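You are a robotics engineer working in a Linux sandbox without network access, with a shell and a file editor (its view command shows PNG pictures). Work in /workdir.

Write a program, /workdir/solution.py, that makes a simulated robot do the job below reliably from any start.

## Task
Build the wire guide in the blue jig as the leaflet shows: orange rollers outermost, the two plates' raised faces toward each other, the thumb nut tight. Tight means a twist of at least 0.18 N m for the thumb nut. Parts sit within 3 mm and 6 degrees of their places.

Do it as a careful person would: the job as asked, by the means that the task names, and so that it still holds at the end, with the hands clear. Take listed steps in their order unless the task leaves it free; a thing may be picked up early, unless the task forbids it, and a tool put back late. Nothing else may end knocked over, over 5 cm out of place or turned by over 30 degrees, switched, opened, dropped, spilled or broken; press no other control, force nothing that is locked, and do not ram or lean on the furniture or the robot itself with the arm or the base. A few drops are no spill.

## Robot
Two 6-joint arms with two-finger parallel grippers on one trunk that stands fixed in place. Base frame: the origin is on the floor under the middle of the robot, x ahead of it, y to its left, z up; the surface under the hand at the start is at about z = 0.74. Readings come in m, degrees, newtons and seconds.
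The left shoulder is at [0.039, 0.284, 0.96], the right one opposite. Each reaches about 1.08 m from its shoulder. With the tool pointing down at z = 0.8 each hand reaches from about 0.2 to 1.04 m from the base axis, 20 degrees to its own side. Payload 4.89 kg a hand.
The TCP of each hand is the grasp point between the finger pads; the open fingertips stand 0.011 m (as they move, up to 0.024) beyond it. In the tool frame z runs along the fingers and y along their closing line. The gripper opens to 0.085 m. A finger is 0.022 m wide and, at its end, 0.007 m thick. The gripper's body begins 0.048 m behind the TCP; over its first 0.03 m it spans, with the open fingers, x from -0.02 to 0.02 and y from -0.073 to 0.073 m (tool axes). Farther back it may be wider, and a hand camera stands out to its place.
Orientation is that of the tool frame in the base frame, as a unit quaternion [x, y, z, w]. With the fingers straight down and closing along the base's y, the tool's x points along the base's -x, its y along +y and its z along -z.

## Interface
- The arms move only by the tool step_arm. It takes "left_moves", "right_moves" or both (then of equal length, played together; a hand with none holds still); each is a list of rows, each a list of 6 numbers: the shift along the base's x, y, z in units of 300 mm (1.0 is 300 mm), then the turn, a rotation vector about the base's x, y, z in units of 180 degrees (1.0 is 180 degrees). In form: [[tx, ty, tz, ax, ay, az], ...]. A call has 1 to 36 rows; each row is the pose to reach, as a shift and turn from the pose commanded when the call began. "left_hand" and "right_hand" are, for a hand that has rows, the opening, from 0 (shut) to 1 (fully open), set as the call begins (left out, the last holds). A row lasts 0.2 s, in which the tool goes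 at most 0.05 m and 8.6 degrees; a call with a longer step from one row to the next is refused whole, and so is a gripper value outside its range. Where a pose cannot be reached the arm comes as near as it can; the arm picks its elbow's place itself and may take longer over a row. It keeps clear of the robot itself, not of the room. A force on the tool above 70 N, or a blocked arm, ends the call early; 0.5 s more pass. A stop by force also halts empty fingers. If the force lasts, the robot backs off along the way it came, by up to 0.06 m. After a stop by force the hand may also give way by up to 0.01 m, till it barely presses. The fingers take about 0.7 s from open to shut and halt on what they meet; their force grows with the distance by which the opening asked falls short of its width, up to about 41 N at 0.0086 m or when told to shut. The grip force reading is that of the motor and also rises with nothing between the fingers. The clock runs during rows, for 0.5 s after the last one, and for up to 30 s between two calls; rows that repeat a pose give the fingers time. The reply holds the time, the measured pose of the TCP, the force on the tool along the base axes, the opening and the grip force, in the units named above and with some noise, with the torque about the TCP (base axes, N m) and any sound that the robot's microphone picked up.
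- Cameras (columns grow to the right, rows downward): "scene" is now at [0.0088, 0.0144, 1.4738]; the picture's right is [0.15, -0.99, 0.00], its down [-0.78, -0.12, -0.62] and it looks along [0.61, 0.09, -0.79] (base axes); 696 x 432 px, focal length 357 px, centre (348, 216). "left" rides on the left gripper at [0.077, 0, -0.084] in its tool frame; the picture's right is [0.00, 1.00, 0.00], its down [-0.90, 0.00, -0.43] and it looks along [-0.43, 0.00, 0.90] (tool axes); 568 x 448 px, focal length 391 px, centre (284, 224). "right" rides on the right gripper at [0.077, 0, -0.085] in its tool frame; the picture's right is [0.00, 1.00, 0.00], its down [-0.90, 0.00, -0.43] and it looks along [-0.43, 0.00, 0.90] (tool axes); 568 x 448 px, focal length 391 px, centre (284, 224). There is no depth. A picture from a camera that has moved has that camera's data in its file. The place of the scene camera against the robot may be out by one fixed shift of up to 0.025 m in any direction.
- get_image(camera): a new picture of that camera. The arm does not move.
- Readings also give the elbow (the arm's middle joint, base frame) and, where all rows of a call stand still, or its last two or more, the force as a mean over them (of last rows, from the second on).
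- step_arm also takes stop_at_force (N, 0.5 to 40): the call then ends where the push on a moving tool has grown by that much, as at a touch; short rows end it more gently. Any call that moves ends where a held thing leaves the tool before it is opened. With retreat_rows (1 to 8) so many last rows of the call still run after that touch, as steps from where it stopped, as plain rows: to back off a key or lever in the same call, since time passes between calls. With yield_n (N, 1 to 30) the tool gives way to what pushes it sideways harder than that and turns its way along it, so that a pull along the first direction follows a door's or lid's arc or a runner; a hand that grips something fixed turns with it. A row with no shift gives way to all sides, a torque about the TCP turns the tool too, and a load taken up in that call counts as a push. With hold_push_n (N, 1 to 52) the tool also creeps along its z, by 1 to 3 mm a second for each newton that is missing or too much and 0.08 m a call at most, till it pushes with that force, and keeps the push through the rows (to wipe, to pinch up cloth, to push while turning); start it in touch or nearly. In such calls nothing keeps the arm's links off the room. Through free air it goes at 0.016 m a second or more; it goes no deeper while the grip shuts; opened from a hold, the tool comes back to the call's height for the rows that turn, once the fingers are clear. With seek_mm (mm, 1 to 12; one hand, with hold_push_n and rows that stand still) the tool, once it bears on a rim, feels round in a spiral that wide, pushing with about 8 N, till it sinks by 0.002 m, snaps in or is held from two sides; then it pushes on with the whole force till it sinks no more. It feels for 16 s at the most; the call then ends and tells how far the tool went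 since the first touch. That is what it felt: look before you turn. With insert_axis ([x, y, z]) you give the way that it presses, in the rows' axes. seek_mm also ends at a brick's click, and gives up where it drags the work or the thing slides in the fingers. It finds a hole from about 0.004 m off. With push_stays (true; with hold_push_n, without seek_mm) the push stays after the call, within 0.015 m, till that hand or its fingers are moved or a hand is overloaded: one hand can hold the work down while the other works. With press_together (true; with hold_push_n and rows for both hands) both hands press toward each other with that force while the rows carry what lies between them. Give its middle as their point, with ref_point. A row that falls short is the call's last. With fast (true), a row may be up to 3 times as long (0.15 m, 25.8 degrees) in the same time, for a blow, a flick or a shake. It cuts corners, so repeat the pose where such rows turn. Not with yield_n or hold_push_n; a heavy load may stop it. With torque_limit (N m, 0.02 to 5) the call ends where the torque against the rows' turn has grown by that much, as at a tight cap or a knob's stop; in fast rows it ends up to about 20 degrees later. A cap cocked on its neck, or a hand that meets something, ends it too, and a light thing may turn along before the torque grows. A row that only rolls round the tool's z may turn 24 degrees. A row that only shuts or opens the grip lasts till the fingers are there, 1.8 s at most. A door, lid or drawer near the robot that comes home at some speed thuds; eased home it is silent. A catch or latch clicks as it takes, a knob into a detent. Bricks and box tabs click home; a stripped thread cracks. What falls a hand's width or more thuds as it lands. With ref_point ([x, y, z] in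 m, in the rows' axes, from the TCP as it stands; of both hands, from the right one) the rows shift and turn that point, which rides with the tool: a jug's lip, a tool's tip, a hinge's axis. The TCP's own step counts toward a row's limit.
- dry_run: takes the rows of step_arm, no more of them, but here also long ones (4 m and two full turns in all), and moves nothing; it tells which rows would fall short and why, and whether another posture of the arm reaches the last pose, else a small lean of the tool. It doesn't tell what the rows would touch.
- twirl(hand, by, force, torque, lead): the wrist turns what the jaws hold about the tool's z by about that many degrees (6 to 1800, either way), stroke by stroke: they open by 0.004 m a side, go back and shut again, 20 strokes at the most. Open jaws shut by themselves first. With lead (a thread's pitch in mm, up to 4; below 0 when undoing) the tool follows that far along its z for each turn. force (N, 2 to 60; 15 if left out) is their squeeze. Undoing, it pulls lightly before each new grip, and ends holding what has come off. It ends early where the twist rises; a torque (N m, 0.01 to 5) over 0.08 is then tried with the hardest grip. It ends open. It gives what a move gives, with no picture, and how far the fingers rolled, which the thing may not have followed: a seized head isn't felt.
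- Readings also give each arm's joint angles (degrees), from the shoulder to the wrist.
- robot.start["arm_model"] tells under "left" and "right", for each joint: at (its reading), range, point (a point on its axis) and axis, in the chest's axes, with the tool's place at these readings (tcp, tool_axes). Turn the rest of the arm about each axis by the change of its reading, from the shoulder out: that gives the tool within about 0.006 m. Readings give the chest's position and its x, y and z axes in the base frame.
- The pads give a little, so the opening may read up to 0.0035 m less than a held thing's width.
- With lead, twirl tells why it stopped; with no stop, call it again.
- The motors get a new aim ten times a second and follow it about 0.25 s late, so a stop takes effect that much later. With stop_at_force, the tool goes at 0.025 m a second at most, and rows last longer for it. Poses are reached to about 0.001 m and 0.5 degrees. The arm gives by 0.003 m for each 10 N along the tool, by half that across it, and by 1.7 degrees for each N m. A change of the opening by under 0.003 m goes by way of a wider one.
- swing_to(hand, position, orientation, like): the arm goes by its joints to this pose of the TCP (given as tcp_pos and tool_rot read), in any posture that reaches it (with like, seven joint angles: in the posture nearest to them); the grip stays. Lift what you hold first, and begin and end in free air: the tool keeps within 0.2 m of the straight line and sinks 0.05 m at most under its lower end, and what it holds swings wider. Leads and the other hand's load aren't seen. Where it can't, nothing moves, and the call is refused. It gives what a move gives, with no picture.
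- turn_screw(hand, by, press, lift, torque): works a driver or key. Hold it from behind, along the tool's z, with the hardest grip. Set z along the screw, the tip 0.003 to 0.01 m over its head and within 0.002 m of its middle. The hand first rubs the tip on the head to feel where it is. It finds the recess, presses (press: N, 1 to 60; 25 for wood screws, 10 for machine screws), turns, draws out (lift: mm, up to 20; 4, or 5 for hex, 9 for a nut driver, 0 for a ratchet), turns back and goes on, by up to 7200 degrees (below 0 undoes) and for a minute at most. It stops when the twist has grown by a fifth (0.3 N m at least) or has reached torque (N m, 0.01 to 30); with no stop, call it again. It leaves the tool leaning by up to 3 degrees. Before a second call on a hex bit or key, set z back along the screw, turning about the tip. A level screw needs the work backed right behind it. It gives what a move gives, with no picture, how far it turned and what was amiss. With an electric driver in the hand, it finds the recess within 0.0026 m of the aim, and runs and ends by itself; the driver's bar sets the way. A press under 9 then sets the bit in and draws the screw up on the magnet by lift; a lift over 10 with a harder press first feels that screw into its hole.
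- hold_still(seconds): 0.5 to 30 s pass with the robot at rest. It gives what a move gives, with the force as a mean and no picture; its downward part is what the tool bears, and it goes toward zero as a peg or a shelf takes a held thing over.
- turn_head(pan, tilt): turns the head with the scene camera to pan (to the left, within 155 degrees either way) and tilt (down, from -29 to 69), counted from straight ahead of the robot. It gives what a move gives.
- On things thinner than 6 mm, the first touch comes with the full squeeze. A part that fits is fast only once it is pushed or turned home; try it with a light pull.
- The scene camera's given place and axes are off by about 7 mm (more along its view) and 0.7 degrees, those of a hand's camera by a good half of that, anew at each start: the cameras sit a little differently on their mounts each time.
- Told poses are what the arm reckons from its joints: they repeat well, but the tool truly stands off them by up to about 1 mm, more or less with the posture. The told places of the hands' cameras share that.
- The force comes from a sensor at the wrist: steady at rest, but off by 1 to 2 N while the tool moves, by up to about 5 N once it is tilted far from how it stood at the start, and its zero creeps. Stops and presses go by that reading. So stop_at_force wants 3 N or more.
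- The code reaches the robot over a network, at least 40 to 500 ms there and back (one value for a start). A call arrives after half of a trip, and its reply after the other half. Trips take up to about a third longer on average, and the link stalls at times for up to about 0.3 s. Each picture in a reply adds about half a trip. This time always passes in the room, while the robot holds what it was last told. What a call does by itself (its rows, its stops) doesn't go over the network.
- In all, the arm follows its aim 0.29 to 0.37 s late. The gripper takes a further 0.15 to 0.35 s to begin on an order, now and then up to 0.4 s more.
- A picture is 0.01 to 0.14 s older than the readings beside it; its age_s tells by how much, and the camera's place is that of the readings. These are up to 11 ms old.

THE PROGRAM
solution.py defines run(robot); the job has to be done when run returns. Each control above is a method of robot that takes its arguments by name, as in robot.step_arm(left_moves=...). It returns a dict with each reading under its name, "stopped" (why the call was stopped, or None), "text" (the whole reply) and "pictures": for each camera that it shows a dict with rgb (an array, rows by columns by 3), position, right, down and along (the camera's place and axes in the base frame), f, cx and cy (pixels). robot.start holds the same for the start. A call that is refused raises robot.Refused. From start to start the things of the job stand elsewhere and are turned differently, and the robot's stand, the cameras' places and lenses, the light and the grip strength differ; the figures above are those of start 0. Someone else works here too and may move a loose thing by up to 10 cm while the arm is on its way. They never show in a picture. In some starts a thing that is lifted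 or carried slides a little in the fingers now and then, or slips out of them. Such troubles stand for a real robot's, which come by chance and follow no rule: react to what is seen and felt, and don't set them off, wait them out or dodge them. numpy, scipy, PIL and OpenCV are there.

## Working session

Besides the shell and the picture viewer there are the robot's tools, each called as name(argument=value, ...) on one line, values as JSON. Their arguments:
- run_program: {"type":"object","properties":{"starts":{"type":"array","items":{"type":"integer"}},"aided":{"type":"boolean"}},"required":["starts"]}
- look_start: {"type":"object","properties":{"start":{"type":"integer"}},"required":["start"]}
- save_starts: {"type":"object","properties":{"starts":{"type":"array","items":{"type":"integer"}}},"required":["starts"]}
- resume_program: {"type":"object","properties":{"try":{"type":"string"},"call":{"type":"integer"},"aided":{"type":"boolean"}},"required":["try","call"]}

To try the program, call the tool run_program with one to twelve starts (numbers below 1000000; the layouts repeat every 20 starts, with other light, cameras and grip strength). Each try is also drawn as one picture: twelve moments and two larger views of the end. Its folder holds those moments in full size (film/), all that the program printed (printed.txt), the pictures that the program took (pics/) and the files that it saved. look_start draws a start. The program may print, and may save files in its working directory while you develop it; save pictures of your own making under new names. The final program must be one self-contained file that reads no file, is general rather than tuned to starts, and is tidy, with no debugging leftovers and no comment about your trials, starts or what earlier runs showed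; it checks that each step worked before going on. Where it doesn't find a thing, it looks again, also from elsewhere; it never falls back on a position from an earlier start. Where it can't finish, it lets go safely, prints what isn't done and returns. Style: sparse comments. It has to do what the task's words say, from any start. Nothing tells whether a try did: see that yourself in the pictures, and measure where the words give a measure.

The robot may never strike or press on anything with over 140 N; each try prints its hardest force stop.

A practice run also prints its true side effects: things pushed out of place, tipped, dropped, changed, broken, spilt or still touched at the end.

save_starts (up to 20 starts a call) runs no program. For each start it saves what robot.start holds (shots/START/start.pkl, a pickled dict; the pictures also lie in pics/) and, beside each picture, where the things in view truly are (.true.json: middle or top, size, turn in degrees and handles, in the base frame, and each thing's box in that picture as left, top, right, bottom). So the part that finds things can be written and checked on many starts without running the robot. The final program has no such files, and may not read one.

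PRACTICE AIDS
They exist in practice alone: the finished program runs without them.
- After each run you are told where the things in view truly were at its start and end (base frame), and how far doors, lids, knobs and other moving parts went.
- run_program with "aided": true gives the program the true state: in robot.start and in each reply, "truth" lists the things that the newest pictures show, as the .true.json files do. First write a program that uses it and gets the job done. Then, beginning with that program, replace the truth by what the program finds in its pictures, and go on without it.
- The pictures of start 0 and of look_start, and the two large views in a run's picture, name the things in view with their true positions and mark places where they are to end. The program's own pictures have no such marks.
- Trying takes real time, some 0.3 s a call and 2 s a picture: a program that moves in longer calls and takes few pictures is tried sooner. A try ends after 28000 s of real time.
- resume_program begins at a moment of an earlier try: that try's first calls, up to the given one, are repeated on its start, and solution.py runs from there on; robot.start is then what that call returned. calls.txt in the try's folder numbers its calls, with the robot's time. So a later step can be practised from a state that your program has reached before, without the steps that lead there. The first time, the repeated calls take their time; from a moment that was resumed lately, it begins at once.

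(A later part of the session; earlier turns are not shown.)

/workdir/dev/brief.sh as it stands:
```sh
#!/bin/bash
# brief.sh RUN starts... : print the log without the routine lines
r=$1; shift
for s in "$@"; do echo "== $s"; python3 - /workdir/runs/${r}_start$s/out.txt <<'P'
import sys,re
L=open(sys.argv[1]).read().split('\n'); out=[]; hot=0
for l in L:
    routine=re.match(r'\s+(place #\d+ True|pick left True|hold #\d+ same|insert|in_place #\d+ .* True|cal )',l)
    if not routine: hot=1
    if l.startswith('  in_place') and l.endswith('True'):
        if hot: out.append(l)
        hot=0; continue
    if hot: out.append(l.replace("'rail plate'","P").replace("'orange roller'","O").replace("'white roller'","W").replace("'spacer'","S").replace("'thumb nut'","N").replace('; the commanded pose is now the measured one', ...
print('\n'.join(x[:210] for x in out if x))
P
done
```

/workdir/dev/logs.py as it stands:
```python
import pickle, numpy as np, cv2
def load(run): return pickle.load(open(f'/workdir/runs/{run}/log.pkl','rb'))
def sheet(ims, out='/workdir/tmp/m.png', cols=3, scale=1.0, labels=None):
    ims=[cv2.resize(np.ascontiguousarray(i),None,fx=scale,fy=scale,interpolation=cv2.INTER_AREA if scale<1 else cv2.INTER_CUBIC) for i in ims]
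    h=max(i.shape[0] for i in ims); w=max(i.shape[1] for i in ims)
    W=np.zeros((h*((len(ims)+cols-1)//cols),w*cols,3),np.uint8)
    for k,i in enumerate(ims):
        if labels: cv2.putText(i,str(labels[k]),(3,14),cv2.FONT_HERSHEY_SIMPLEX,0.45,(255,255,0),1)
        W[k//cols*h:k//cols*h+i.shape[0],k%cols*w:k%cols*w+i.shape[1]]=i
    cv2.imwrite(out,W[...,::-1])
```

```bash
cd /workdir; dev/brief.sh 017 11 15 18
```

```text
== 11
  survey #11 False [-80, -40, 0, 40, 80, 'rail plate? [0.522 0.349 0.746]', 'rail plate? [0.669 0.37  0.746]', O, O, S, N, W, W]
  place #12 True bolt [0.615 0.03  0.784] tilt 0/0 err [0.1 0.7 0.8]
  pick left True yaw -78 lean 0 slack 14 width 4.3
  hold #13 same bolt [0.61  0.221 0.809] tilt 0/0 err [0.2 0.6 0.4]
  insert bolt: short -2.3 side [1.2 0.1] t=68 real=80
  in_place #15 bolt True
  examine #19 rail plate [0.522 0.349 0.746] rail plate [0.52  0.35  0.746] tilt 0/0 err [-0.4  0.3  0. ]
  examine #23 rail plate [0.669 0.37  0.746] rail plate [0.667 0.371 0.746] tilt 180/180 err [ 0.1 -0.   0. ]
  place #24 True rail plate [0.52  0.35  0.746] tilt 0/0 err [-0.2  0.4 -0.2]
  pick left True yaw -128 lean -0 slack 14 width 30.8
  hold #25 same rail plate [0.61  0.18  0.841] tilt 0/0 err [ 0.5  0.8 -0.1]
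  insert lower plate: short -0.8 side [-0.   0.4] t=141 real=195
  in_place #26 lower plate True
  hold #28 SLID [-0.  -0.   1.6] axle pin [0.61  0.126 0.813] tilt 0/0 err [-0.4  0.6 -0.7]
  insert pin 4: short -1.3 side [ 0.3 -0.3] t=166 real=225
  in_place #30 pin 4 True
  DROP pin 3 0.16 [ 0.626 -0.014  0.83 ] 13
Looking again: dropped on purpose.
  survey #38 False [40, 80, 'rail plate? [0.669 0.37  0.746]', O, O, S, N, W, W]
  in_place #39 pin 3 False
  examine #43 axle pin [0.705 0.069 0.744] axle pin [0.704 0.071 0.744] tilt 90/90 err [-0.3  0.2 -0.1]
  place #44 True axle pin [0.704 0.071 0.744] tilt 90/90 err [-0.4  0.3 -0.2]
  pick left True yaw -60 lean 28 slack 14 width 7.6
  set down left at [ 0.607 -0.026  0.831] yaw -137 lean -62
  place #45 True axle pin [ 0.624 -0.01   0.769] tilt 0/180 err [-1.3  0.4  0.3]
  pick left True yaw -48 lean 0 slack 14 width 7.6
  hold #46 same axle pin [0.609 0.146 0.814] tilt 0/179 err [0.1 0.4 0.4]
  insert pin 3: short -0.4 side [ 0.  -0.5] t=287 real=347
  in_place #48 pin 3 True
  DROP pin 2 0.92 [0.612 0.152 0.845] 9
Looking again: dropped on purpose.
  survey #56 False [80, 'rail plate? [0.669 0.37  0.746]', O, O, S, N, W, W]
  in_place #57 pin 2 False
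  examine #61 axle pin [0.671 0.17  0.744] axle pin [0.67  0.171 0.744] tilt 90/90 err [ 0.2 -0.2 -0.1]
  place #62 True axle pin [0.669 0.171 0.744] tilt 90/90 err [-0.5 -0.4  0. ]
  pick left True yaw 13 lean 0 slack 14 width 50.0
  set down left at [0.484 0.177 0.812] yaw 60 lean 0
  examine #66 axle pin [0.48  0.169 0.744] axle pin [0.48  0.17  0.744] tilt 90/90 err [ 0.2  0.1 -0.1]
  place #67 True axle pin [0.48  0.171 0.744] tilt 90/90 err [-0.3  0.7 -0.1]
  pick left True yaw -30 lean 28 slack 14 width 7.6
  set down left at [ 0.616 -0.033  0.831] yaw -108 lean -62
  place #68 True axle pin [ 0.623 -0.01   0.769] tilt 0/180 err [-0.  -0.3  0.4]
  pick left True yaw -48 lean 0 slack 14 width 7.6
  hold #69 same axle pin [0.61  0.168 0.815] tilt 0/179 err [-0.2  0.3  0.8]
  insert pin 2: short -0.2 side [-0.4 -0.5] t=455 real=522
  in_place #71 pin 2 True
  DROP pin 1 0.95 [0.612 0.178 0.831] 15
Looking again: dropped on purpose.
  survey #79 False ['rail plate? [0.669 0.37  0.746]', O, O, S, N, W, W]
  in_place #80 pin 1 False
    dry left 3 [0.61 0.19 0.87] -80 [ 0.86 -0.21  0.98] -40 'left hand would fall short: row 2, 3 (row 2: joint 3 at its end (1 is at the shoulder); short by 0.022 m and 2.0 degrees; another posture of the arm 
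    dry left 2 [ 0.92 -0.2   0.87] -30 [ 0.92 -0.2   0.93] -30 'left hand would fall short: row 1 (row 1: joint 3 at its end (1 is at the shoulder); short by 0.02 m and 0.0 degrees; another posture of the arm r
  examine #82 axle pin [ 0.93  -0.269  0.819] None
  examine #86 axle pin [ 0.971 -0.224  0.789] None
  examine #90 axle pin [ 0.65  -0.127  0.76 ] None
  examine #94 axle pin [0.612 0.178 0.76 ] None
Looking again: one axle pin is missing.
  survey #110 True ['rail plate? [0.668 0.37  0.746]', O, O, S, N, W, W]
  in_place #112 pin 1 False
  examine #124 axle pin [0.703 0.301 0.753] axle pin [0.618 0.177 0.765] tilt 0/180 err [  8.6   9.5 -16. ]
Traceback (most recent call last):
  File "solution.py", line 1443, in run
    _run(robot)
    ~~~~^^^^^^^
  File "solution.py", line 1327, in run
    job.build()
    ~~~~~~~~~^^
  File "solution.py", line 1307, in build
    if self.fetch(step):
       ~~~~~~~~~~^^^^^^
  File "solution.py", line 1379, in g
    r = f(self, *a, **k)
  File "solution.py", line 1201, in fetch
    self.rearrange(part)
    ~~~~~~~~~~~~~~^^^^^^
  File "solution.py", line 1163, in rearrange
    choices = [(self.left, turning_grasps(part))] * (tilt > 15 and part.kind is not PLATE)
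              ~~~~~~~~~~~~~~~~~~~~~~~~~~~~~~~~~~~~^~~~~~~~~~~~~~~~~~~~~~~~~~~~~~~~~~~~~~~~
TypeError: can't multiply sequence by non-int of type 'numpy.bool'
== 15
  survey #11 False [-80, -40, 0, 40, 80, 'rail plate? [0.628 0.357 0.746]', 'rail plate? [0.547 0.234 0.746]', O, 'orange roller? [ 0.61  -0.099  0.752]', 'spacer? [ 0.658 -0.056  0.753]', N, W, 'white roller? 
  place #12 True bolt [ 0.831 -0.07   0.784] tilt 0/0 err [0.1 0.1 0.6]
  pick left True yaw -16 lean 10 slack 14 width 4.5
  DROP bolt 0.07 [ 0.819 -0.052  0.81 ] 5
Looking again: dropped on purpose.
  survey #19 False [-40, 0, 40, 80, 'rail plate? [0.628 0.356 0.746]', 'rail plate? [0.547 0.234 0.746]', O, 'orange roller? [ 0.609 -0.098  0.752]', 'spacer? [ 0.658 -0.056  0.753]', 'thumb nut? [0.781 0.093 0
  in_place #20 bolt False
  examine #24 bolt [ 0.764 -0.009  0.749] bolt [ 0.763 -0.01   0.746] tilt 92/94 err [-0.9 -0.6  2. ]
  place #25 False bolt [ 0.763 -0.01   0.746] tilt 92/94 err [-0.9 -0.6  2. ]
  pick left False yaw 6 lean 28 slack 8 width 13.2
  examine #29 bolt [ 0.763 -0.01   0.746] bolt [ 0.763 -0.009  0.745] tilt 92/94 err [-0.8 -0.2  1.2]
  place #30 True bolt [ 0.764 -0.009  0.745] tilt 92/94 err [-0.1 -0.1  1.1]
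  pick left True yaw 5 lean 28 slack 14 width 4.5
  set down left at [0.591 0.029 0.824] yaw 22 lean -64
  place #31 True bolt [0.57  0.02  0.771] tilt 0/0 err [ 0.3 -0.1 -0. ]
  pick left True yaw -67 lean -0 slack 14 width 4.5
  hold #32 same bolt [0.71  0.17  0.809] tilt 0/0 err [ 0.6  0.3 -0.6]
  insert bolt: short -0.5 side [ 1.4 -0.1] t=172 real=205
  in_place #34 bolt True
  examine #38 rail plate [0.628 0.356 0.746] rail plate [0.628 0.357 0.746] tilt 180/180 err [ 0.7 -0.   0. ]
  examine #42 rail plate [0.547 0.234 0.746] rail plate [0.547 0.235 0.746] tilt 0/0 err [ 0. -0.  0.]
  place #43 True rail plate [0.547 0.235 0.746] tilt 0/0 err [-0.2  0.1 -0.1]
  pick left True yaw -89 lean -0 slack 14 width 31.2
  hold #44 same rail plate [0.71  0.13  0.841] tilt 0/0 err [-0.   0.1 -0.2]
  insert lower plate: short -0.1 side [ 0.1 -0.2] t=247 real=304
  in_place #45 lower plate True
  DROP pin 4 0.87 [0.724 0.055 0.828] 8
    > None ['heard: thud']
Looking again: dropped on purpose.
  survey #53 False [0, 40, 80, 'rail plate? [0.626 0.357 0.746]', O, 'orange roller? [ 0.609 -0.097  0.752]', S, N, W, W]
  in_place #54 pin 4 False
  examine #58 axle pin [ 0.722 -0.029  0.756] axle pin [ 0.72  -0.032  0.744] tilt 90/90 err [-0.1 -0.2 -0.1]
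  place #59 True axle pin [ 0.72  -0.033  0.744] tilt 90/90 err [-0.1 -0.5 -0.1]
  pick left True yaw -90 lean 28 slack 14 width 8.0
    dry left 9 [ 0.72 -0.02  0.79] -91 [ 0.83 -0.09  0.78] 75 'left hand would fall short: row 5, 6, 7, 8 (row 5: joint 3 at its end (1 is at the shoulder); short by 0.019 m and 25.0 degrees; another posture of
  set down left at [ 0.562 -0.004  0.817] yaw -40 lean 28
  examine #63 axle pin [ 0.57  -0.011  0.744] axle pin [ 0.569 -0.011  0.744] tilt 90/90 err [ 0.4  0.2 -0.1]
  place #64 True axle pin [ 0.569 -0.011  0.744] tilt 90/90 err [ 0.5 -0.  -0.2]
  pick left True yaw -39 lean 28 slack 14 width 7.5
    > stopped in row 9 (left hand): the held thing left the tool []
Looking again: the axle pin slipped out.
  survey #80 True [0, 40, 80, 'rail plate? [0.628 0.357 0.746]', O, 'orange roller? [ 0.61  -0.098  0.752]', 'spacer? [ 0.658 -0.057  0.753]', N, W, W]
  in_place #81 pin 4 False
  examine #85 axle pin [ 0.581 -0.018  0.744] axle pin [ 0.578 -0.015  0.744] tilt 90/90 err [-0.  -0.3 -0.1]
  place #86 False axle pin [ 0.578 -0.015  0.744] tilt 90/90 err [-49.  -70.3  -0.1]
  pick left False yaw -37 lean 28 slack 14 width 21.5
  examine #94 axle pin [ 0.578 -0.015  0.744] axle pin [0.627 0.055 0.744] tilt 90/90 err [ 0.1  0.  -0.1]
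  place #95 True axle pin [0.627 0.055 0.744] tilt 90/90 err [ 0.2 -0.1 -0.1]
    > stopped in row 5 (left hand): the held thing left the tool []
Looking again: the axle pin slipped out.
  survey #111 True [0, 40, 80, 'rail plate? [0.628 0.357 0.746]', O, 'orange roller? [ 0.609 -0.098  0.752]', 'spacer? [ 0.658 -0.057  0.753]', N, W, W]
  in_place #112 pin 4 False
  examine #116 axle pin [0.628 0.054 0.744] axle pin [0.627 0.055 0.744] tilt 90/90 err [ 0.1 -0.3 -0.1]
  place #117 True axle pin [0.628 0.054 0.744] tilt 90/90 err [ 0.5 -0.5 -0.3]
  pick left True yaw -34 lean 28 slack 14 width 7.5
  set down left at [ 0.825 -0.085  0.831] yaw 75 lean -62
    dry left 7 [ 0.83 -0.08  0.83] 75 [ 0.82 -0.11  0.79] -46 'left hand would fall short: row 1, 2, 3, 4, 5, 6, 7 (row 1: joint 3 at its end (1 is at the shoulder); short by 0.002 m and 7.0 degrees; another po
Traceback (most recent call last):
  File "solution.py", line 1443, in run
    _run(robot)
    ~~~~^^^^^^^
  File "solution.py", line 1327, in run
    job.build()
    ~~~~~~~~~^^
  File "solution.py", line 1307, in build
    if self.fetch(step):
       ~~~~~~~~~~^^^^^^
  File "solution.py", line 1379, in g
    r = f(self, *a, **k)
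  File "solution.py", line 1201, in fetch
    self.rearrange(part)
    ~~~~~~~~~~~~~~^^^^^^
  File "solution.py", line 1163, in rearrange
    choices = [(self.left, turning_grasps(part))] * (tilt > 15 and part.kind is not PLATE)
              ~~~~~~~~~~~~~~~~~~~~~~~~~~~~~~~~~~~~^~~~~~~~~~~~~~~~~~~~~~~~~~~~~~~~~~~~~~~~
TypeError: can't multiply sequence by non-int of type 'numpy.bool'
== 18
  survey #11 False [-80, -40, 0, 40, 80, 'rail plate? [0.748 0.423 0.746]', 'rail plate? [0.573 0.323 0.746]', 'orange roller? [0.699 0.045 0.752]', 'orange roller? [0.663 0.167 0.752]', S, N, W, W]
  place #12 True bolt [ 0.735 -0.021  0.783] tilt 0/0 err [-1.1  0.4  0.3]
  pick left True yaw -15 lean 0 slack 14 width 4.4
  DROP bolt 0.84 [0.747 0.183 0.812] 17
Looking again: dropped on purpose.
  survey #19 False [-40, 0, 40, 80, 'rail plate? [0.748 0.423 0.746]', 'rail plate? [0.574 0.323 0.746]', O, 'orange roller? [0.663 0.167 0.752]', S, N, W, W]
  in_place #20 bolt False
  examine #24 bolt [0.816 0.181 0.756] bolt [0.817 0.178 0.755] tilt 116/116 err [-0.3 -0.5  0.5]
  place #25 True bolt [0.816 0.178 0.755] tilt 116/116 err [-0.6 -0.6  0.4]
  pick left True yaw -5 lean 0 slack 8 width 4.4
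Stopped: there is no room to put the bolt down. Not done: bolt, lower plate, pin 4, pin 3, pin 2, pin 1, roller 4, roller 3, roller 2, roller 1, spacer, upper plate, thumb nut, tightening.
The hands could not be taken clear: there is no room to put the bolt down.
```

```bash
cd /workdir; dev/brief.sh 017 5 8 19
```

```text
== 5
  survey #11 False [-80, -40, 0, 40, 80, 'rail plate? [0.451 0.286 0.746]', 'rail plate? [0.688 0.281 0.746]', O, O, S, N, W, W]
  place #12 True bolt [ 0.637 -0.116  0.784] tilt 0/0 err [-0.1 -0.6  0.8]
Looking again: the bolt slipped out.
  survey #19 False [-80, -40, 0, 40, 80, 'rail plate? [0.452 0.286 0.746]', 'rail plate? [0.688 0.281 0.746]', O, O, S, N, W, W]
  place #20 True bolt [ 0.637 -0.115  0.784] tilt 0/0 err [-0.1 -0.5  1. ]
  pick left True yaw -11 lean 0 slack 14 width 4.4
  DROP bolt 0.57 [0.613 0.02  0.824] 16
Looking again: dropped on purpose.
  survey #36 True [-40, 0, 40, 80, 'rail plate? [0.451 0.286 0.746]', 'rail plate? [0.688 0.281 0.746]', O, O, S, N, W, W]
  in_place #37 bolt False
  examine #41 bolt [0.604 0.027 0.788] bolt [0.604 0.027 0.783] tilt 0/0 err [-0.1 -0.3 -4.1]
  place #42 True bolt [0.604 0.025 0.782] tilt 0/0 err [-0.5 -1.8 -4.5]
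  pick left True yaw -89 lean 0 slack 14 width 4.4
  hold #43 same bolt [0.61  0.12  0.809] tilt 0/0 err [ 1.4 -1.  -5.5]
  insert bolt: short 0.7 side [ 1.1 -0.1] t=202 real=242
  in_place #44 bolt False
Looking again: the bolt is not seen in its place.
  survey #60 True [-40, 0, 40, 80, 'rail plate? [0.687 0.281 0.746]', 'rail plate? [0.451 0.286 0.746]', O, O, S, N, W, W]
  in_place #61 bolt False
  examine #65 bolt [0.695 0.134 0.746] None
  examine #69 bolt [0.728 0.727 0.752] None
Looking again: one bolt is missing.
  survey #85 True [-40, 0, 40, 80, 'rail plate? [0.687 0.281 0.746]', 'rail plate? [0.451 0.286 0.746]', O, O, S, N, W, W]
  in_place #86 bolt False
  examine #90 bolt [0.695 0.134 0.746] bolt [0.695 0.134 0.747] tilt 92/94 err [ 0.7 -1.4  2.8]
  place #91 True bolt [0.694 0.134 0.747] tilt 92/94 err [-0.4 -1.1  2.6]
  pick left True yaw -27 lean 0 slack 14 width 4.4
  set down left at [0.57  0.289 0.815] yaw 120 lean 2
  examine #95 bolt [0.57  0.29  0.748] bolt [0.569 0.291 0.746] tilt 90/94 err [-1.2  0.7  1.8]
  place #96 True bolt [0.569 0.29  0.746] tilt 90/94 err [-0.7 -0.1  2. ]
Looking again: the bolt slipped out.
  survey #112 True [-40, 0, 40, 80, 'rail plate? [0.687 0.281 0.746]', 'rail plate? [0.451 0.286 0.746]', O, O, S, N, W, W]
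  in_place #113 bolt False
  examine #117 bolt [0.569 0.291 0.745] bolt [0.568 0.29  0.745] tilt 95/94 err [-0.9  0.3  0.9]
  place #118 True bolt [0.567 0.292 0.745] tilt 95/94 err [-1.9  2.   1. ]
  pick left True yaw -59 lean 28 slack 14 width 4.4
  set down left at [0.576 0.268 0.826] yaw -74 lean -67
  place #119 True bolt [0.57  0.291 0.771] tilt 0/0 err [-0.1 -1.1  0.4]
  pick left True yaw -72 lean -0 slack 14 width 4.4
  hold #120 same bolt [0.61  0.12  0.809] tilt 0/0 err [-0.   0.1 -0.8]
  insert bolt: short -0.8 side [ 1.  -0.1] t=587 real=666
  in_place #122 bolt True
  examine #126 rail plate [0.687 0.281 0.746] rail plate [0.687 0.281 0.746] tilt 180/180 err [ 0.1 -0.7  0. ]
  examine #130 rail plate [0.451 0.286 0.746] rail plate [0.451 0.286 0.746] tilt 0/0 err [-0.4  0.1  0. ]
  place #131 True rail plate [0.451 0.286 0.746] tilt 0/0 err [-0.4 -0.1  0.2]
  pick left True yaw -84 lean -0 slack 14 width 30.9
  hold #132 same rail plate [0.61  0.079 0.841] tilt 0/0 err [-0.3 -0.5  0.5]
  insert lower plate: short 0.0 side [ 0.4 -0.2] t=655 real=767
  in_place #133 lower plate True
  DROP pin 4 0.91 [0.611 0.014 0.831] 9
Looking again: dropped on purpose.
  survey #141 False [0, 40, 80, 'rail plate? [0.688 0.281 0.746]', O, O, S, N, W, W]
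  in_place #142 pin 4 False
  examine #146 axle pin [ 0.616 -0.018  0.764] axle pin [ 0.615 -0.018  0.764] tilt 91/91 err [-0.5 -0.9  0.3]
  place #147 True axle pin [ 0.616 -0.019  0.764] tilt 89/91 err [-0.2 -1.6  0.3]
  pick left True yaw 98 lean 28 slack 14 width 7.6
    > stopped in row 7 (left hand): the held thing left the tool []
Looking again: the axle pin slipped out.
  survey #163 True [0, 40, 80, 'rail plate? [0.687 0.281 0.746]', O, O, S, N, W, W]
  in_place #164 pin 4 False
  examine #168 axle pin [ 0.568 -0.127  0.744] axle pin [ 0.568 -0.127  0.744] tilt 90/90 err [-0.1 -0.8 -0.1]
  place #169 True axle pin [ 0.568 -0.127  0.744] tilt 90/90 err [ 0.1 -0.7 -0.1]
  pick left True yaw -26 lean 0 slack 14 width 7.6
  set down left at [ 0.476 -0.032  0.815] yaw 120 lean -0
  examine #173 axle pin [ 0.481 -0.04   0.744] axle pin [ 0.481 -0.041  0.744] tilt 90/90 err [-0.5 -0.6 -0.1]
  place #174 True axle pin [ 0.481 -0.041  0.744] tilt 90/90 err [-0.2 -0.7 -0.1]
  pick left True yaw -59 lean 28 slack 14 width 7.6
  set down left at [ 0.644 -0.136  0.831] yaw 55 lean -62
  place #175 True axle pin [ 0.629 -0.155  0.769] tilt 0/0 err [-0.6  0.1  0.4]
  pick left True yaw -47 lean 0 slack 14 width 8.0
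  hold #176 same axle pin [0.61  0.025 0.816] tilt 0/1 err [-0.  -0.2  0.7]
  insert pin 4: short 0.3 side [-0.3 -0.1] t=907 real=1106
  in_place #178 pin 4 True
  DROP pin 2 0.39 [ 0.611 -0.114  0.817] 10
Looking again: dropped on purpose.
  survey #190 False [80, 'rail plate? [0.688 0.281 0.746]', O, O, S, N, W, W]
  in_place #191 pin 2 False
  examine #195 axle pin [ 0.555 -0.129  0.744] axle pin [ 0.556 -0.129  0.744] tilt 90/90 err [-0.4  0.  -0.1]
  place #196 True axle pin [ 0.556 -0.129  0.744] tilt 90/90 err [-0.2 -0.3  0.2]
  pick left True yaw 12 lean 0 slack 14 width 50.0
  set down left at [ 0.48  -0.04   0.811] yaw 60 lean 0
  examine #200 axle pin [ 0.481 -0.04   0.744] axle pin [ 0.48  -0.041  0.744] tilt 90/90 err [-0.9 -0.8 -0.1]
  place #201 True axle pin [ 0.48  -0.041  0.744] tilt 90/90 err [-0.5 -0.9 -0.1]
  pick left True yaw -30 lean 28 slack 14 width 7.6
  set down left at [ 0.644 -0.136  0.83 ] yaw 55 lean -62
  place #202 True axle pin [ 0.63  -0.156  0.769] tilt 0/180 err [-0.9  0.   0.4]
  pick left True yaw -47 lean 0 slack 14 width 8.0
  hold #203 same axle pin [0.61  0.068 0.815] tilt 0/180 err [-0.5  0.1 -0.2]
  insert pin 2: short 0.1 side [0.5 0.1] t=1090 real=1429
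  in_place #205 pin 2 True
  in_place #208 pin 1 False
Looking again: the pin 1 is not seen in its place.
  survey #215 False ['rail plate? [0.688 0.281 0.746]', O, O, S, N, W, W]
  in_place #217 pin 1 True
Stopped: enough. Not done: roller 4, roller 3, roller 2, roller 1, spacer, upper plate, thumb nut, tightening.
== 8
  survey #11 False [-80, -40, 0, 40, 80, 'rail plate? [0.668 0.459 0.746]', 'rail plate? [0.559 0.232 0.746]', O, O, S, N, W, W]
  place #12 True bolt [0.777 0.081 0.784] tilt 0/0 err [ 0.5 -0.   1.1]
  pick left True yaw -90 lean 0 slack 14 width 4.6
  DROP bolt 0.91 [0.707 0.255 0.815] 15
Looking again: dropped on purpose.
  survey #19 False [-40, 0, 40, 80, 'rail plate? [0.559 0.231 0.746]', 'rail plate? [0.668 0.459 0.746]', O, O, S, N, W, W]
  in_place #20 bolt False
  examine #24 bolt [0.751 0.266 0.766] bolt [0.748 0.263 0.762] tilt 94/94 err [ 0.9  0.3 -0.6]
  place #25 False bolt [0.748 0.263 0.762] tilt 94/94 err [ 0.9  0.3 -0.6]
  pick left False yaw -65 lean 0 slack 14 width 77.1
  examine #29 bolt [0.748 0.263 0.762] bolt [0.748 0.263 0.762] tilt 94/94 err [ 1.1  0.5 -0.6]
  place #30 False bolt [0.748 0.263 0.762] tilt 94/94 err [ 1.1  0.5 -0.6]
  pick left False yaw -65 lean 0 slack 14 width 77.1
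  examine #34 bolt [0.748 0.263 0.762] bolt [0.748 0.263 0.762] tilt 94/94 err [ 1.1  0.2 -1.3]
  place #35 True bolt [0.748 0.264 0.762] tilt 94/94 err [ 1.1  0.8 -1.3]
  pick left True yaw -65 lean 0 slack 14 width 63.1
  set down left at [0.571 0.35  0.808] yaw 60 lean 0
  examine #39 bolt [0.571 0.349 0.747] bolt [0.568 0.347 0.746] tilt 93/94 err [-0.9 -0.4  1.6]
  place #40 False bolt [0.568 0.347 0.746] tilt 93/94 err [-0.9 -0.4  1.6]
  pick left False yaw -33 lean 28 slack 14 width 19.4
  examine #44 bolt [0.568 0.347 0.746] bolt [0.568 0.346 0.747] tilt 99/94 err [-0.7 -0.8  3.3]
  place #45 True bolt [0.565 0.349 0.747] tilt 99/94 err [-4.4  2.   3.4]
  pick left True yaw -30 lean 0 slack 14 width 4.6
  set down left at [0.573 0.348 0.815] yaw -40 lean -9
  examine #49 bolt [0.571 0.35  0.746] bolt [0.573 0.348 0.748] tilt 90/94 err [-0.7  0.9  3.5]
  place #50 True bolt [0.571 0.348 0.747] tilt 90/94 err [-2.5  1.5  3.3]
  pick left True yaw -38 lean 28 slack 14 width 4.6
  set down left at [0.578 0.33  0.826] yaw -68 lean -62
  place #51 True bolt [0.569 0.352 0.771] tilt 0/0 err [ 0.3  0.6 -0.1]
  pick left True yaw -0 lean 0 slack 14 width 4.6
  hold #52 same bolt [0.71  0.271 0.81 ] tilt 0/0 err [ 0.4 -0.4 -0.4]
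  hold #53 same bolt [0.711 0.271 0.787] tilt 0/1 err [ 0.7  0.  -0.4]
    > None ['the left tool went since the first touch: [0.0011, 0.0012, -0.0014]']
  hold #54 same bolt [0.713 0.276 0.805] tilt 0/5 err [ 1.5  0.4 -2.1]
  hold #55 same bolt [0.711 0.27  0.785] tilt 0/6 err [ 2.1 -0.  -2.1]
    > None ['the left tool went since the first touch: [0.0043, -0.0009, -0.0018]']
  insert bolt: short 1.7 side [ 5.  -1.1] t=397 real=449
  in_place #56 bolt False
Looking again: the bolt is not seen in its place.
  survey #72 True [-40, 0, 40, 80, 'rail plate? [0.558 0.231 0.746]', 'rail plate? [0.668 0.459 0.746]', O, O, S, N, W, W]
  in_place #73 bolt False
  examine #77 bolt [0.748 0.264 0.763] bolt [0.748 0.263 0.762] tilt 90/90 err [0.1 0.  0. ]
  place #78 False bolt [0.748 0.263 0.762] tilt 90/90 err [0.1 0.  0. ]
  pick left False yaw -87 lean 0 slack 14 width 76.8
  examine #82 bolt [0.748 0.263 0.762] bolt [0.748 0.263 0.762] tilt 91/90 err [ 0.1 -0.4  0.3]
  place #83 False bolt [0.748 0.263 0.762] tilt 91/90 err [ 0.1 -0.4  0.3]
  pick left False yaw -86 lean 0 slack 14 width 76.8
  examine #87 bolt [0.748 0.263 0.762] bolt [0.748 0.263 0.762] tilt 90/90 err [ 0.4 -0.3 -0.2]
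  place #88 False bolt [0.748 0.263 0.762] tilt 90/90 err [ 0.4 -0.3 -0.2]
  pick left False yaw -87 lean 0 slack 14 width 76.8
  examine #92 bolt [0.748 0.263 0.762] bolt [0.748 0.263 0.762] tilt 91/90 err [0.1 0.2 0.2]
  place #93 False bolt [0.748 0.263 0.762] tilt 91/90 err [0.1 0.2 0.2]
  pick left False yaw -87 lean 0 slack 14 width 76.8
  examine #97 bolt [0.748 0.263 0.762] bolt [0.748 0.263 0.762] tilt 91/90 err [ 0.2 -0.2  0.4]
  place #98 True bolt [0.749 0.262 0.762] tilt 91/90 err [ 0.8 -1.2  0.4]
  pick left True yaw -87 lean 0 slack 14 width 62.7
  set down left at [0.57  0.35  0.808] yaw 60 lean 0
  examine #102 bolt [0.57  0.35  0.746] bolt [0.569 0.349 0.746] tilt 95/94 err [-0.2  0.1  1.6]
  place #103 True bolt [0.57  0.348 0.745] tilt 95/94 err [ 1.  -0.6  1.4]
  pick left True yaw -30 lean 28 slack 14 width 4.6
  set down left at [0.579 0.329 0.82 ] yaw -68 lean -67
  place #104 True bolt [0.57  0.352 0.772] tilt 0/0 err [0.8 0.2 0.6]
  pick left True yaw -12 lean -0 slack 14 width 4.6
  hold #105 same bolt [0.71 0.27 0.81] tilt 0/0 err [ 0.1  0.2 -0.4]
  hold #106 same bolt [0.71  0.27  0.787] tilt 0/1 err [ 0.9  0.  -1. ]
    > None ['the left tool went since the first touch: [0.001, 0.0033, -0.0017]']
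  hold #107 same bolt [0.711 0.274 0.806] tilt 0/3 err [ 1.4  0.6 -2. ]
  hold #108 same bolt [0.711 0.27  0.785] tilt 0/5 err [ 2.   0.4 -2.9]
    > None ['the left tool went since the first touch: [0.0029, 0.0011, -0.0017]']
  insert bolt: short 1.6 side [2.8 1.2] t=760 real=885
  in_place #109 bolt False
Looking again: the bolt is not seen in its place.
  survey #125 True [-40, 0, 40, 80, 'rail plate? [0.558 0.231 0.746]', 'rail plate? [0.667 0.459 0.746]', O, O, S, N, W, W]
  in_place #126 bolt False
  examine #130 bolt [0.739 0.248 0.764] bolt [0.739 0.248 0.762] tilt 91/90 err [ 0.6 -0.3 -0.1]
  place #131 False bolt [0.739 0.248 0.762] tilt 91/90 err [ 0.6 -0.3 -0.1]
  pick left False yaw 34 lean 0 slack 14 width 77.1
  examine #135 bolt [0.739 0.248 0.762] bolt [0.739 0.248 0.762] tilt 91/90 err [ 0.6 -0.3  0.4]
  place #136 True bolt [0.738 0.248 0.762] tilt 91/90 err [ 0.2 -0.1  0.5]
  pick left True yaw -41 lean 0 slack 14 width 4.6
  set down left at [0.57  0.349 0.817] yaw -120 lean 1
  examine #140 bolt [0.571 0.35  0.746] bolt [0.57  0.349 0.745] tilt 95/94 err [ 0.3 -0.1  1. ]
  place #141 True bolt [0.569 0.347 0.745] tilt 95/94 err [-1.2 -1.8  1. ]
  pick left True yaw 62 lean 28 slack 14 width 4.6
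  set down left at [0.58  0.37  0.824] yaw 62 lean -67
  place #142 True bolt [0.57  0.349 0.771] tilt 0/0 err [0.8 0.1 0.2]
  pick left True yaw -22 lean -0 slack 14 width 4.6
  hold #143 same bolt [0.71  0.271 0.809] tilt 1/1 err [ 0.2 -0.5 -0.6]
  insert bolt: short -0.7 side [ 0.7 -0.2] t=994 real=1197
  in_place #145 bolt True
  examine #149 rail plate [0.558 0.231 0.746] rail plate [0.558 0.231 0.746] tilt 0/0 err [-0.1  0.   0. ]
  examine #153 rail plate [0.667 0.459 0.746] rail plate [0.667 0.459 0.746] tilt 180/180 err [-0.3  0.   0. ]
  place #154 True rail plate [0.558 0.231 0.746] tilt 0/0 err [-0.   0.1 -0.2]
  pick left True yaw -21 lean 0 slack 14 width 31.2
  hold #155 same rail plate [0.711 0.23  0.842] tilt 0/1 err [ 0.6  0.1 -0.5]
  insert lower plate: short -0.6 side [-0.2  0.1] t=1077 real=1368
  in_place #156 lower plate True
  DROP pin 4 0.53 [0.739 0.119 0.828] 16
Looking again: dropped on purpose.
  survey #164 False [0, 40, 80, 'rail plate? [0.668 0.46  0.746]', O, O, S, N, W, W]
  in_place #165 pin 4 False
  examine #169 axle pin [0.748 0.104 0.757] axle pin [0.746 0.099 0.744] tilt 90/90 err [ 0.6 -0.1 -0.1]
  place #170 True axle pin [0.745 0.098 0.744] tilt 90/90 err [ 0.3 -0.5  0. ]
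  pick left True yaw -70 lean 0 slack 8 width 7.6
  set down left at [0.635 0.043 0.814] yaw 120 lean -0
  examine #174 axle pin [0.631 0.05  0.744] axle pin [0.631 0.05  0.744] tilt 90/90 err [-0.1  0.3 -0.1]
  place #175 True axle pin [0.631 0.05  0.744] tilt 90/90 err [-0.1 -0.1 -0.2]
  pick left True yaw -60 lean 28 slack 14 width 7.6
  set down left at [0.756 0.028 0.831] yaw -148 lean -62
  place #176 True axle pin [0.776 0.041 0.77 ] tilt 0/0 err [1.5 0.6 0.5]
  pick left True yaw -48 lean 0 slack 14 width 8.0
  hold #177 same axle pin [0.71  0.175 0.815] tilt 0/0 err [ 0.3 -0.5  0.5]
  insert pin 4: short 0.3 side [0.4 0.1] t=1266 real=1701
  in_place #179 pin 4 True
  DROP pin 3 0.82 [0.721 0.168 0.844] 17
Looking again: dropped on purpose.
  survey #187 False [40, 80, 'rail plate? [0.668 0.459 0.746]', O, O, S, N, W, W]
  in_place #188 pin 3 False
  examine #192 axle pin [0.727 0.133 0.766] axle pin [0.728 0.133 0.764] tilt 91/90 err [ 0.4 -0.5 -0.1]
  place #193 True axle pin [0.728 0.133 0.764] tilt 89/90 err [ 0.1 -0.3 -0.3]
  pick left True yaw 78 lean 28 slack 14 width 7.6
  set down left at [0.779 0.063 0.83 ] yaw 82 lean -63
  place #194 True axle pin [0.776 0.041 0.769] tilt 0/0 err [-0.3  0.9  0.4]
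  pick left True yaw -48 lean 0 slack 14 width 8.0
  hold #195 same axle pin [0.711 0.196 0.815] tilt 0/0 err [-0.4  1.   0.3]
  insert pin 3: short 0.1 side [0.4 0.4] t=1398 real=1921
  in_place #197 pin 3 True
    dry left 2 [ 0.78 -0.04  0.82] -48 [ 0.77 -0.03  0.85] -49 'left hand would fall short: row 1, 2 (row 1: joint 3 at its end (1 is at the shoulder); short by 0.01 m and 2.0 degrees; another posture of the ar
  hold #199 same axle pin [0.71  0.218 0.816] tilt 0/0 err [ 0.  -0.6  0.5]
  insert pin 2: short 0.3 side [ 0.6 -0.3] t=1431 real=1958
  in_place #201 pin 2 True
  DROP pin 1 0.01 [ 0.774 -0.074  0.822] 5
Looking again: dropped on purpose.
  survey #209 False ['rail plate? [0.668 0.459 0.746]', O, O, S, N, W, W]
  in_place #210 pin 1 False
  examine #214 axle pin [ 0.817 -0.055  0.754] axle pin [ 0.814 -0.057  0.753] tilt 116/115 err [ 0.4 -0.5 -0.3]
  place #215 True axle pin [ 0.814 -0.057  0.753] tilt 64/115 err [ 0.3 -0.8 -0.3]
  pick left True yaw 17 lean 20 slack 14 width 8.0
  set down left at [0.792 0.055 0.835] yaw 42 lean -44
    dry left 5 [0.79 0.05 0.83] 42 [0.78 0.04 0.79] -48 'left hand would fall short: row 1, 2 (row 1: joint 3 at its end (1 is at the shoulder); short by 0.003 m and 7.0 degrees; another posture of the arm reac
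  place #216 True axle pin [0.776 0.04  0.77 ] tilt 0/180 err [ 0.2 -0.9  0.6]
  pick left True yaw -36 lean 0 slack 14 width 8.0
  hold #217 same axle pin [0.71  0.238 0.815] tilt 0/180 err [0.5 0.1 1.3]
  insert pin 1: short 0.5 side [0.1 0.2] t=1561 real=2145
  in_place #219 pin 1 True
Stopped: enough. Not done: roller 4, roller 3, roller 2, roller 1, spacer, upper plate, thumb nut, tightening.
== 19
  survey #11 False [-80, -40, 0, 40, 80, 'rail plate? [0.504 0.256 0.746]', 'rail plate? [0.754 0.365 0.746]', O, O, S, N, W, W]
  place #12 True bolt [ 0.755 -0.045  0.783] tilt 0/0 err [-0.6  0.5  0.2]
  pick left True yaw -83 lean 0 slack 14 width 4.3
  DROP bolt 0.71 [0.676 0.113 0.824] 23
Looking again: dropped on purpose.
  survey #19 False [-40, 0, 40, 80, 'rail plate? [0.504 0.256 0.746]', 'rail plate? [0.755 0.365 0.746]', O, O, S, N, W, W]
  in_place #20 bolt False
  examine #24 bolt [0.726 0.117 0.745] bolt [0.726 0.118 0.745] tilt 95/94 err [1.  0.6 1. ]
  place #25 True bolt [0.727 0.115 0.745] tilt 95/94 err [ 1.6 -1.7  0.9]
  pick left True yaw 121 lean 28 slack 8 width 4.3
  set down left at [0.62  0.371 0.824] yaw 113 lean -66
  place #26 True bolt [0.63  0.349 0.771] tilt 0/0 err [0.2 0.4 0.3]
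  pick left True yaw -52 lean -0 slack 14 width 4.3
  hold #27 same bolt [0.659 0.171 0.809] tilt 1/0 err [-0.6  0.2 -0.6]
  insert bolt: short -0.2 side [1.1 0.2] t=158 real=200
  in_place #29 bolt False
Looking again: the bolt is not seen in its place.
  survey #45 True [-40, 0, 40, 80, 'rail plate? [0.755 0.365 0.746]', 'rail plate? [0.504 0.256 0.746]', O, O, S, N, W, W]
  in_place #46 bolt False
  examine #50 bolt [0.668 0.172 0.782] bolt [0.669 0.173 0.783] tilt 17/18 err [-0.1  0.6 -0.1]
  place #51 True bolt [0.669 0.172 0.783] tilt 17/18 err [-0.2  0.5 -0.1]
  pick left True yaw 11 lean 0 slack 14 width 4.3
  set down left at [0.626 0.349 0.837] yaw 21 lean 18
  place #52 True bolt [0.631 0.35  0.771] tilt 0/0 err [-0.2  0.2  0.1]
  pick left True yaw -72 lean 0 slack 14 width 4.3
  hold #53 same bolt [0.66  0.17  0.809] tilt 0/0 err [-0.4  0.3 -1. ]
  hold #54 same bolt [0.66  0.171 0.785] tilt 0/4 err [-0.2 -0.1 -4.2]
    > stopped in row 2 (left hand): it sank and bears again, or is held from two sides ['the left tool went since the first touch: [0.0024, -0.0034, -0.0025]']
  insert bolt: short -0.7 side [ 2.5 -1.4] t=313 real=370
  in_place #55 bolt False
Looking again: the bolt is not seen in its place.
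  survey #71 True [-40, 0, 40, 80, 'rail plate? [0.504 0.256 0.746]', 'rail plate? [0.755 0.365 0.746]', O, O, S, N, W, W]
  in_place #72 bolt False
  examine #76 bolt [0.696 0.153 0.762] bolt [0.696 0.152 0.763] tilt 94/94 err [-0.1 -0.5 -0.5]
  place #77 True bolt [0.696 0.154 0.762] tilt 94/94 err [-0.2  0.7 -0.5]
  pick left True yaw -97 lean 0 slack 14 width 63.2
  set down left at [0.63  0.35  0.808] yaw 60 lean 0
  examine #81 bolt [0.63  0.349 0.746] bolt [0.631 0.353 0.746] tilt 96/94 err [-0.7 -1.1  1.7]
  place #82 True bolt [0.63  0.354 0.745] tilt 96/94 err [-1.6 -0.   1.4]
  pick left True yaw -21 lean 0 slack 14 width 4.3
Looking again: the bolt slipped out.
  survey #98 True [-40, 0, 40, 80, 'rail plate? [0.755 0.365 0.746]', 'rail plate? [0.504 0.256 0.746]', O, O, S, N, W, W]
  in_place #99 bolt False
  examine #103 bolt [0.61  0.315 0.746] bolt [0.61  0.314 0.744] tilt 93/94 err [-0.2  0.2  0.4]
  place #104 True bolt [0.611 0.314 0.744] tilt 93/94 err [ 0.7 -0.1  0.1]
  pick left True yaw -56 lean 28 slack 14 width 4.3
  set down left at [0.639 0.329 0.823] yaw -67 lean -65
  place #105 True bolt [0.63  0.35  0.771] tilt 0/0 err [0.1 0.1 0.3]
  pick left True yaw -67 lean 0 slack 14 width 4.3
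  hold #106 same bolt [0.659 0.17  0.81 ] tilt 0/0 err [ 0.4 -0.5 -0.5]
  insert bolt: short -1.9 side [1.3 0.1] t=599 real=679
  in_place #108 bolt True
  examine #112 rail plate [0.755 0.365 0.746] rail plate [0.755 0.365 0.746] tilt 180/180 err [-0.2 -0.2  0. ]
  examine #116 rail plate [0.504 0.256 0.746] rail plate [0.504 0.256 0.746] tilt 0/0 err [-0.3  0.2  0. ]
  place #117 True rail plate [0.504 0.256 0.746] tilt 0/0 err [-0.2 -0.  -0.1]
  pick left True yaw -7 lean -0 slack 14 width 30.8
  hold #118 same rail plate [0.66  0.13  0.841] tilt 0/1 err [-0.4 -0.1 -0. ]
  insert lower plate: short -0.3 side [0.2 0.1] t=672 real=787
  in_place #119 lower plate True
  DROP pin 4 0.37 [ 0.72  -0.021  0.826] 15
    > None ['heard: thud']
Looking again: dropped on purpose.
  survey #127 False [0, 40, 80, 'rail plate? [0.755 0.365 0.746]', O, O, S, N, W, W]
  in_place #128 pin 4 False
  examine #132 axle pin [ 0.681 -0.05   0.744] axle pin [ 0.681 -0.05   0.744] tilt 90/90 err [-0.6  0.5 -0.1]
  place #133 True axle pin [ 0.681 -0.05   0.744] tilt 90/90 err [-0.6  0.4 -0.1]
  pick left True yaw -80 lean 28 slack 14 width 8.2
  set down left at [ 0.741 -0.098  0.831] yaw -146 lean -62
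    dry left 6 [ 0.74 -0.1   0.83] -146 [ 0.76 -0.08  0.79] -47 'left hand would fall short: row 3, 4 (row 3: joint 3 at its end (1 is at the shoulder); short by 0.006 m and 24.0 degrees; another posture of the
  place #134 True axle pin [ 0.761 -0.084  0.769] tilt 0/0 err [0.7 0.5 0.5]
  pick left True yaw -59 lean 0 slack 14 width 8.2
  hold #135 same axle pin [0.66  0.076 0.814] tilt 0/0 err [-0.4 -0.3  0.4]
  insert pin 4: short 0.2 side [0.3 0.1] t=789 real=942
  in_place #137 pin 4 True
  DROP pin 3 0.6 [0.701 0.011 0.821] 3
Looking again: dropped on purpose.
  survey #145 False [40, 80, 'rail plate? [0.755 0.365 0.746]', O, O, S, N, W, W]
  in_place #146 pin 3 False
  examine #150 axle pin [ 0.723 -0.014  0.744] axle pin [ 0.725 -0.014  0.744] tilt 90/90 err [ 0.6  0.1 -0.1]
  place #151 True axle pin [ 0.724 -0.014  0.744] tilt 90/90 err [ 0.3  0.1 -0.1]
  pick left True yaw -110 lean 28 slack 5 width 8.2
  set down left at [ 0.744 -0.102  0.83 ] yaw -136 lean -62
    dry left 6 [ 0.74 -0.1   0.83] -136 [ 0.76 -0.08  0.79] -47 'left hand would fall short: row 2, 3, 4 (row 2: joint 3 at its end (1 is at the shoulder); short by 0.004 m and 13.0 degrees; another posture of 
  place #152 True axle pin [ 0.761 -0.085  0.769] tilt 0/0 err [-1.2  0.5  0.3]
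  pick left True yaw -71 lean 0 slack 14 width 8.2
  hold #153 same axle pin [0.66  0.096 0.815] tilt 0/0 err [-0.3  1.3 -0. ]
  insert pin 3: short -0.2 side [0.2 0. ] t=909 real=1100
  in_place #155 pin 3 True
  DROP pin 2 0.38 [ 0.725 -0.05   0.83 ] 15
Looking again: dropped on purpose.
  survey #163 False [80, 'rail plate? [0.754 0.365 0.746]', O, O, S, N, W, W]
  in_place #164 pin 2 False
  examine #168 axle pin [0.651 0.008 0.744] axle pin [0.651 0.009 0.744] tilt 90/90 err [ 0.3 -0.4 -0.1]
  place #169 True axle pin [0.652 0.008 0.744] tilt 90/90 err [ 1.4 -1.3 -0.1]
  pick left True yaw 38 lean 0 slack 5 width 7.4
  set down left at [0.484 0.013 0.814] yaw 120 lean -0
  examine #173 axle pin [0.48  0.02  0.744] axle pin [0.48  0.02  0.744] tilt 90/90 err [-0.3 -0.3 -0.1]
  place #174 True axle pin [0.479 0.02  0.744] tilt 90/90 err [-0.6 -0.3 -0.1]
  pick left True yaw -60 lean 28 slack 14 width 7.4
  set down left at [ 0.748 -0.103  0.831] yaw -125 lean -62
    dry left 5 [ 0.75 -0.1   0.83] -125 [ 0.76 -0.08  0.79] -47 'left hand would fall short: row 1, 2, 3, 4 (row 1: joint 3 at its end (1 is at the shoulder); short by 0.004 m and 11.0 degrees; another posture 
  place #175 True axle pin [ 0.762 -0.085  0.769] tilt 0/180 err [-0.3 -0.   0. ]
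  pick left True yaw -83 lean 0 slack 14 width 8.2
  hold #176 same axle pin [0.659 0.118 0.815] tilt 0/180 err [ 0.2  0.3 -0.2]
  insert pin 2: short -0.2 side [-0.4 -0.9] t=1070 real=1372
  in_place #178 pin 2 True
    dry left 2 [ 0.77 -0.2   0.82] -42 [ 0.77 -0.18  0.84] -44 'left hand would fall short: row 1, 2 (row 1: joint 3 at its end (1 is at the shoulder); short by 0.069 m and 19.0 degrees; no clear posture reache
  hold #180 same axle pin [0.66  0.138 0.815] tilt 0/0 err [-0.4  0.4 -0.2]
  insert pin 1: short 0.3 side [0.6 0. ] t=1099 real=1429
  in_place #182 pin 1 True
Stopped: enough. Not done: roller 4, roller 3, roller 2, roller 1, spacer, upper plate, thumb nut, tightening.
```

```bash
cd /workdir; cat dev/ns.py dev/sub.py; ls runs | tail -30; ls runs/017_start11 | head
```

```text
import sys, glob, os, time; sys.path.insert(0,'/workdir/dev')
from logs import *
for f in sorted(glob.glob('/workdir/src/[a-y]_*.py')): exec(compile(open(f).read(), f, 'exec'))
def mk(e, mount=None):
    v=View(e['pic'],e['tool'],e['mount'] if mount is None else mount,e['opening']); v.rgb=np.ascontiguousarray(e['pic']['rgb']); return v
def crop(v,P,r,scale=4,draw=None):
    c=v.project(np.array(P)); M=np.array([[scale,0,r*scale-c[0]*scale],[0,scale,r*scale-c[1]*scale]])
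    im=cv2.warpAffine(v.rgb,M,(int(2*r*scale),int(2*r*scale)),flags=cv2.INTER_CUBIC)
    if draw is not None:
        for q in v.project(draw)@M[:,:2].T+M[:,2]: cv2.circle(im,tuple(np.round(q).astype(int)),1,(0,255,0),-1)
    return im
NAME={'square head bolt':BOLT,'rail plate':PLATE,'axle pin':PIN,'orange roller':ORANGE,'white roller':WHITE,'spacer':SPACER,'thumb nut':NUT,'axle stand':STAND,'leaflet':LEAFLET}
def paint(v):
    im=(v.rgb*0.5).astype(np.uint8)
    for c,col in dict(red=(255,0,0),orange=(255,140,0),yellow=(255,255,0),blue=(0,80,255),pale=(0,255,255)).items():
        im[v.clues[c]>0.3]=col
    im[v.clues['pale']==0]//=2
    return im
KINDS={k.name:k for k in (LEAFLET,JIG,STAND,PLATE,BOLT,PIN,ORANGE,WHITE,SPACER,NUT)}
def load2(run):
    L=load(run)
    for e in L:
        if e['pic']['rgb'].ndim<3: e['pic']['rgb']=cv2.imdecode(e['pic']['rgb'],cv2.IMREAD_COLOR)
    return L
def things_of(e): return [Thing(KINDS[n],T,sure=s) for n,T,s in e['things']]
def overlay(v,pairs,scale=1):
    im=cv2.resize(v.rgb,None,fx=scale,fy=scale,interpolation=cv2.INTER_CUBIC)
    for m,T in pairs:
        P=m.hull if isinstance(m,Easel) else v.visible_edges(m,T,margin=2)[0]
        for q in (v.project(apply(T,P))+0.5)*scale-0.5:
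            if abs(q).max()<5000: cv2.circle(im,tuple(np.round(q).astype(int)),0 if scale<2 else 1,(0,255,0),-1)
    return im
def sub(p, *pairs):
    s=open(p).read()
    for a,b in pairs:
        assert s.count(a)==1,(p,a,s.count(a))
        s=s.replace(a,b)
    open(p,'w').write(s)
def between_defs(p, start, end, new):
    s=open(p).read(); a=s.index(start); b=s.index(end,a+1) if end else len(s)
    open(p,'w').write(s[:a]+new+s[b:])
012_start9
013_start1
013_start14
013_start16
013_start2
013_start7
013_start9
014_start7
015_start0
015_start14
015_start7
016_start0
016_start10
016_start11
016_start13
016_start15
016_start18
016_start19
016_start3
016_start5
016_start8
017_start0
017_start10
017_start11
017_start13
017_start15
017_start18
017_start19
017_start5
017_start8
calls.txt
film
film.png
log.pkl
out.txt
pics
printed.txt
solution.py
```

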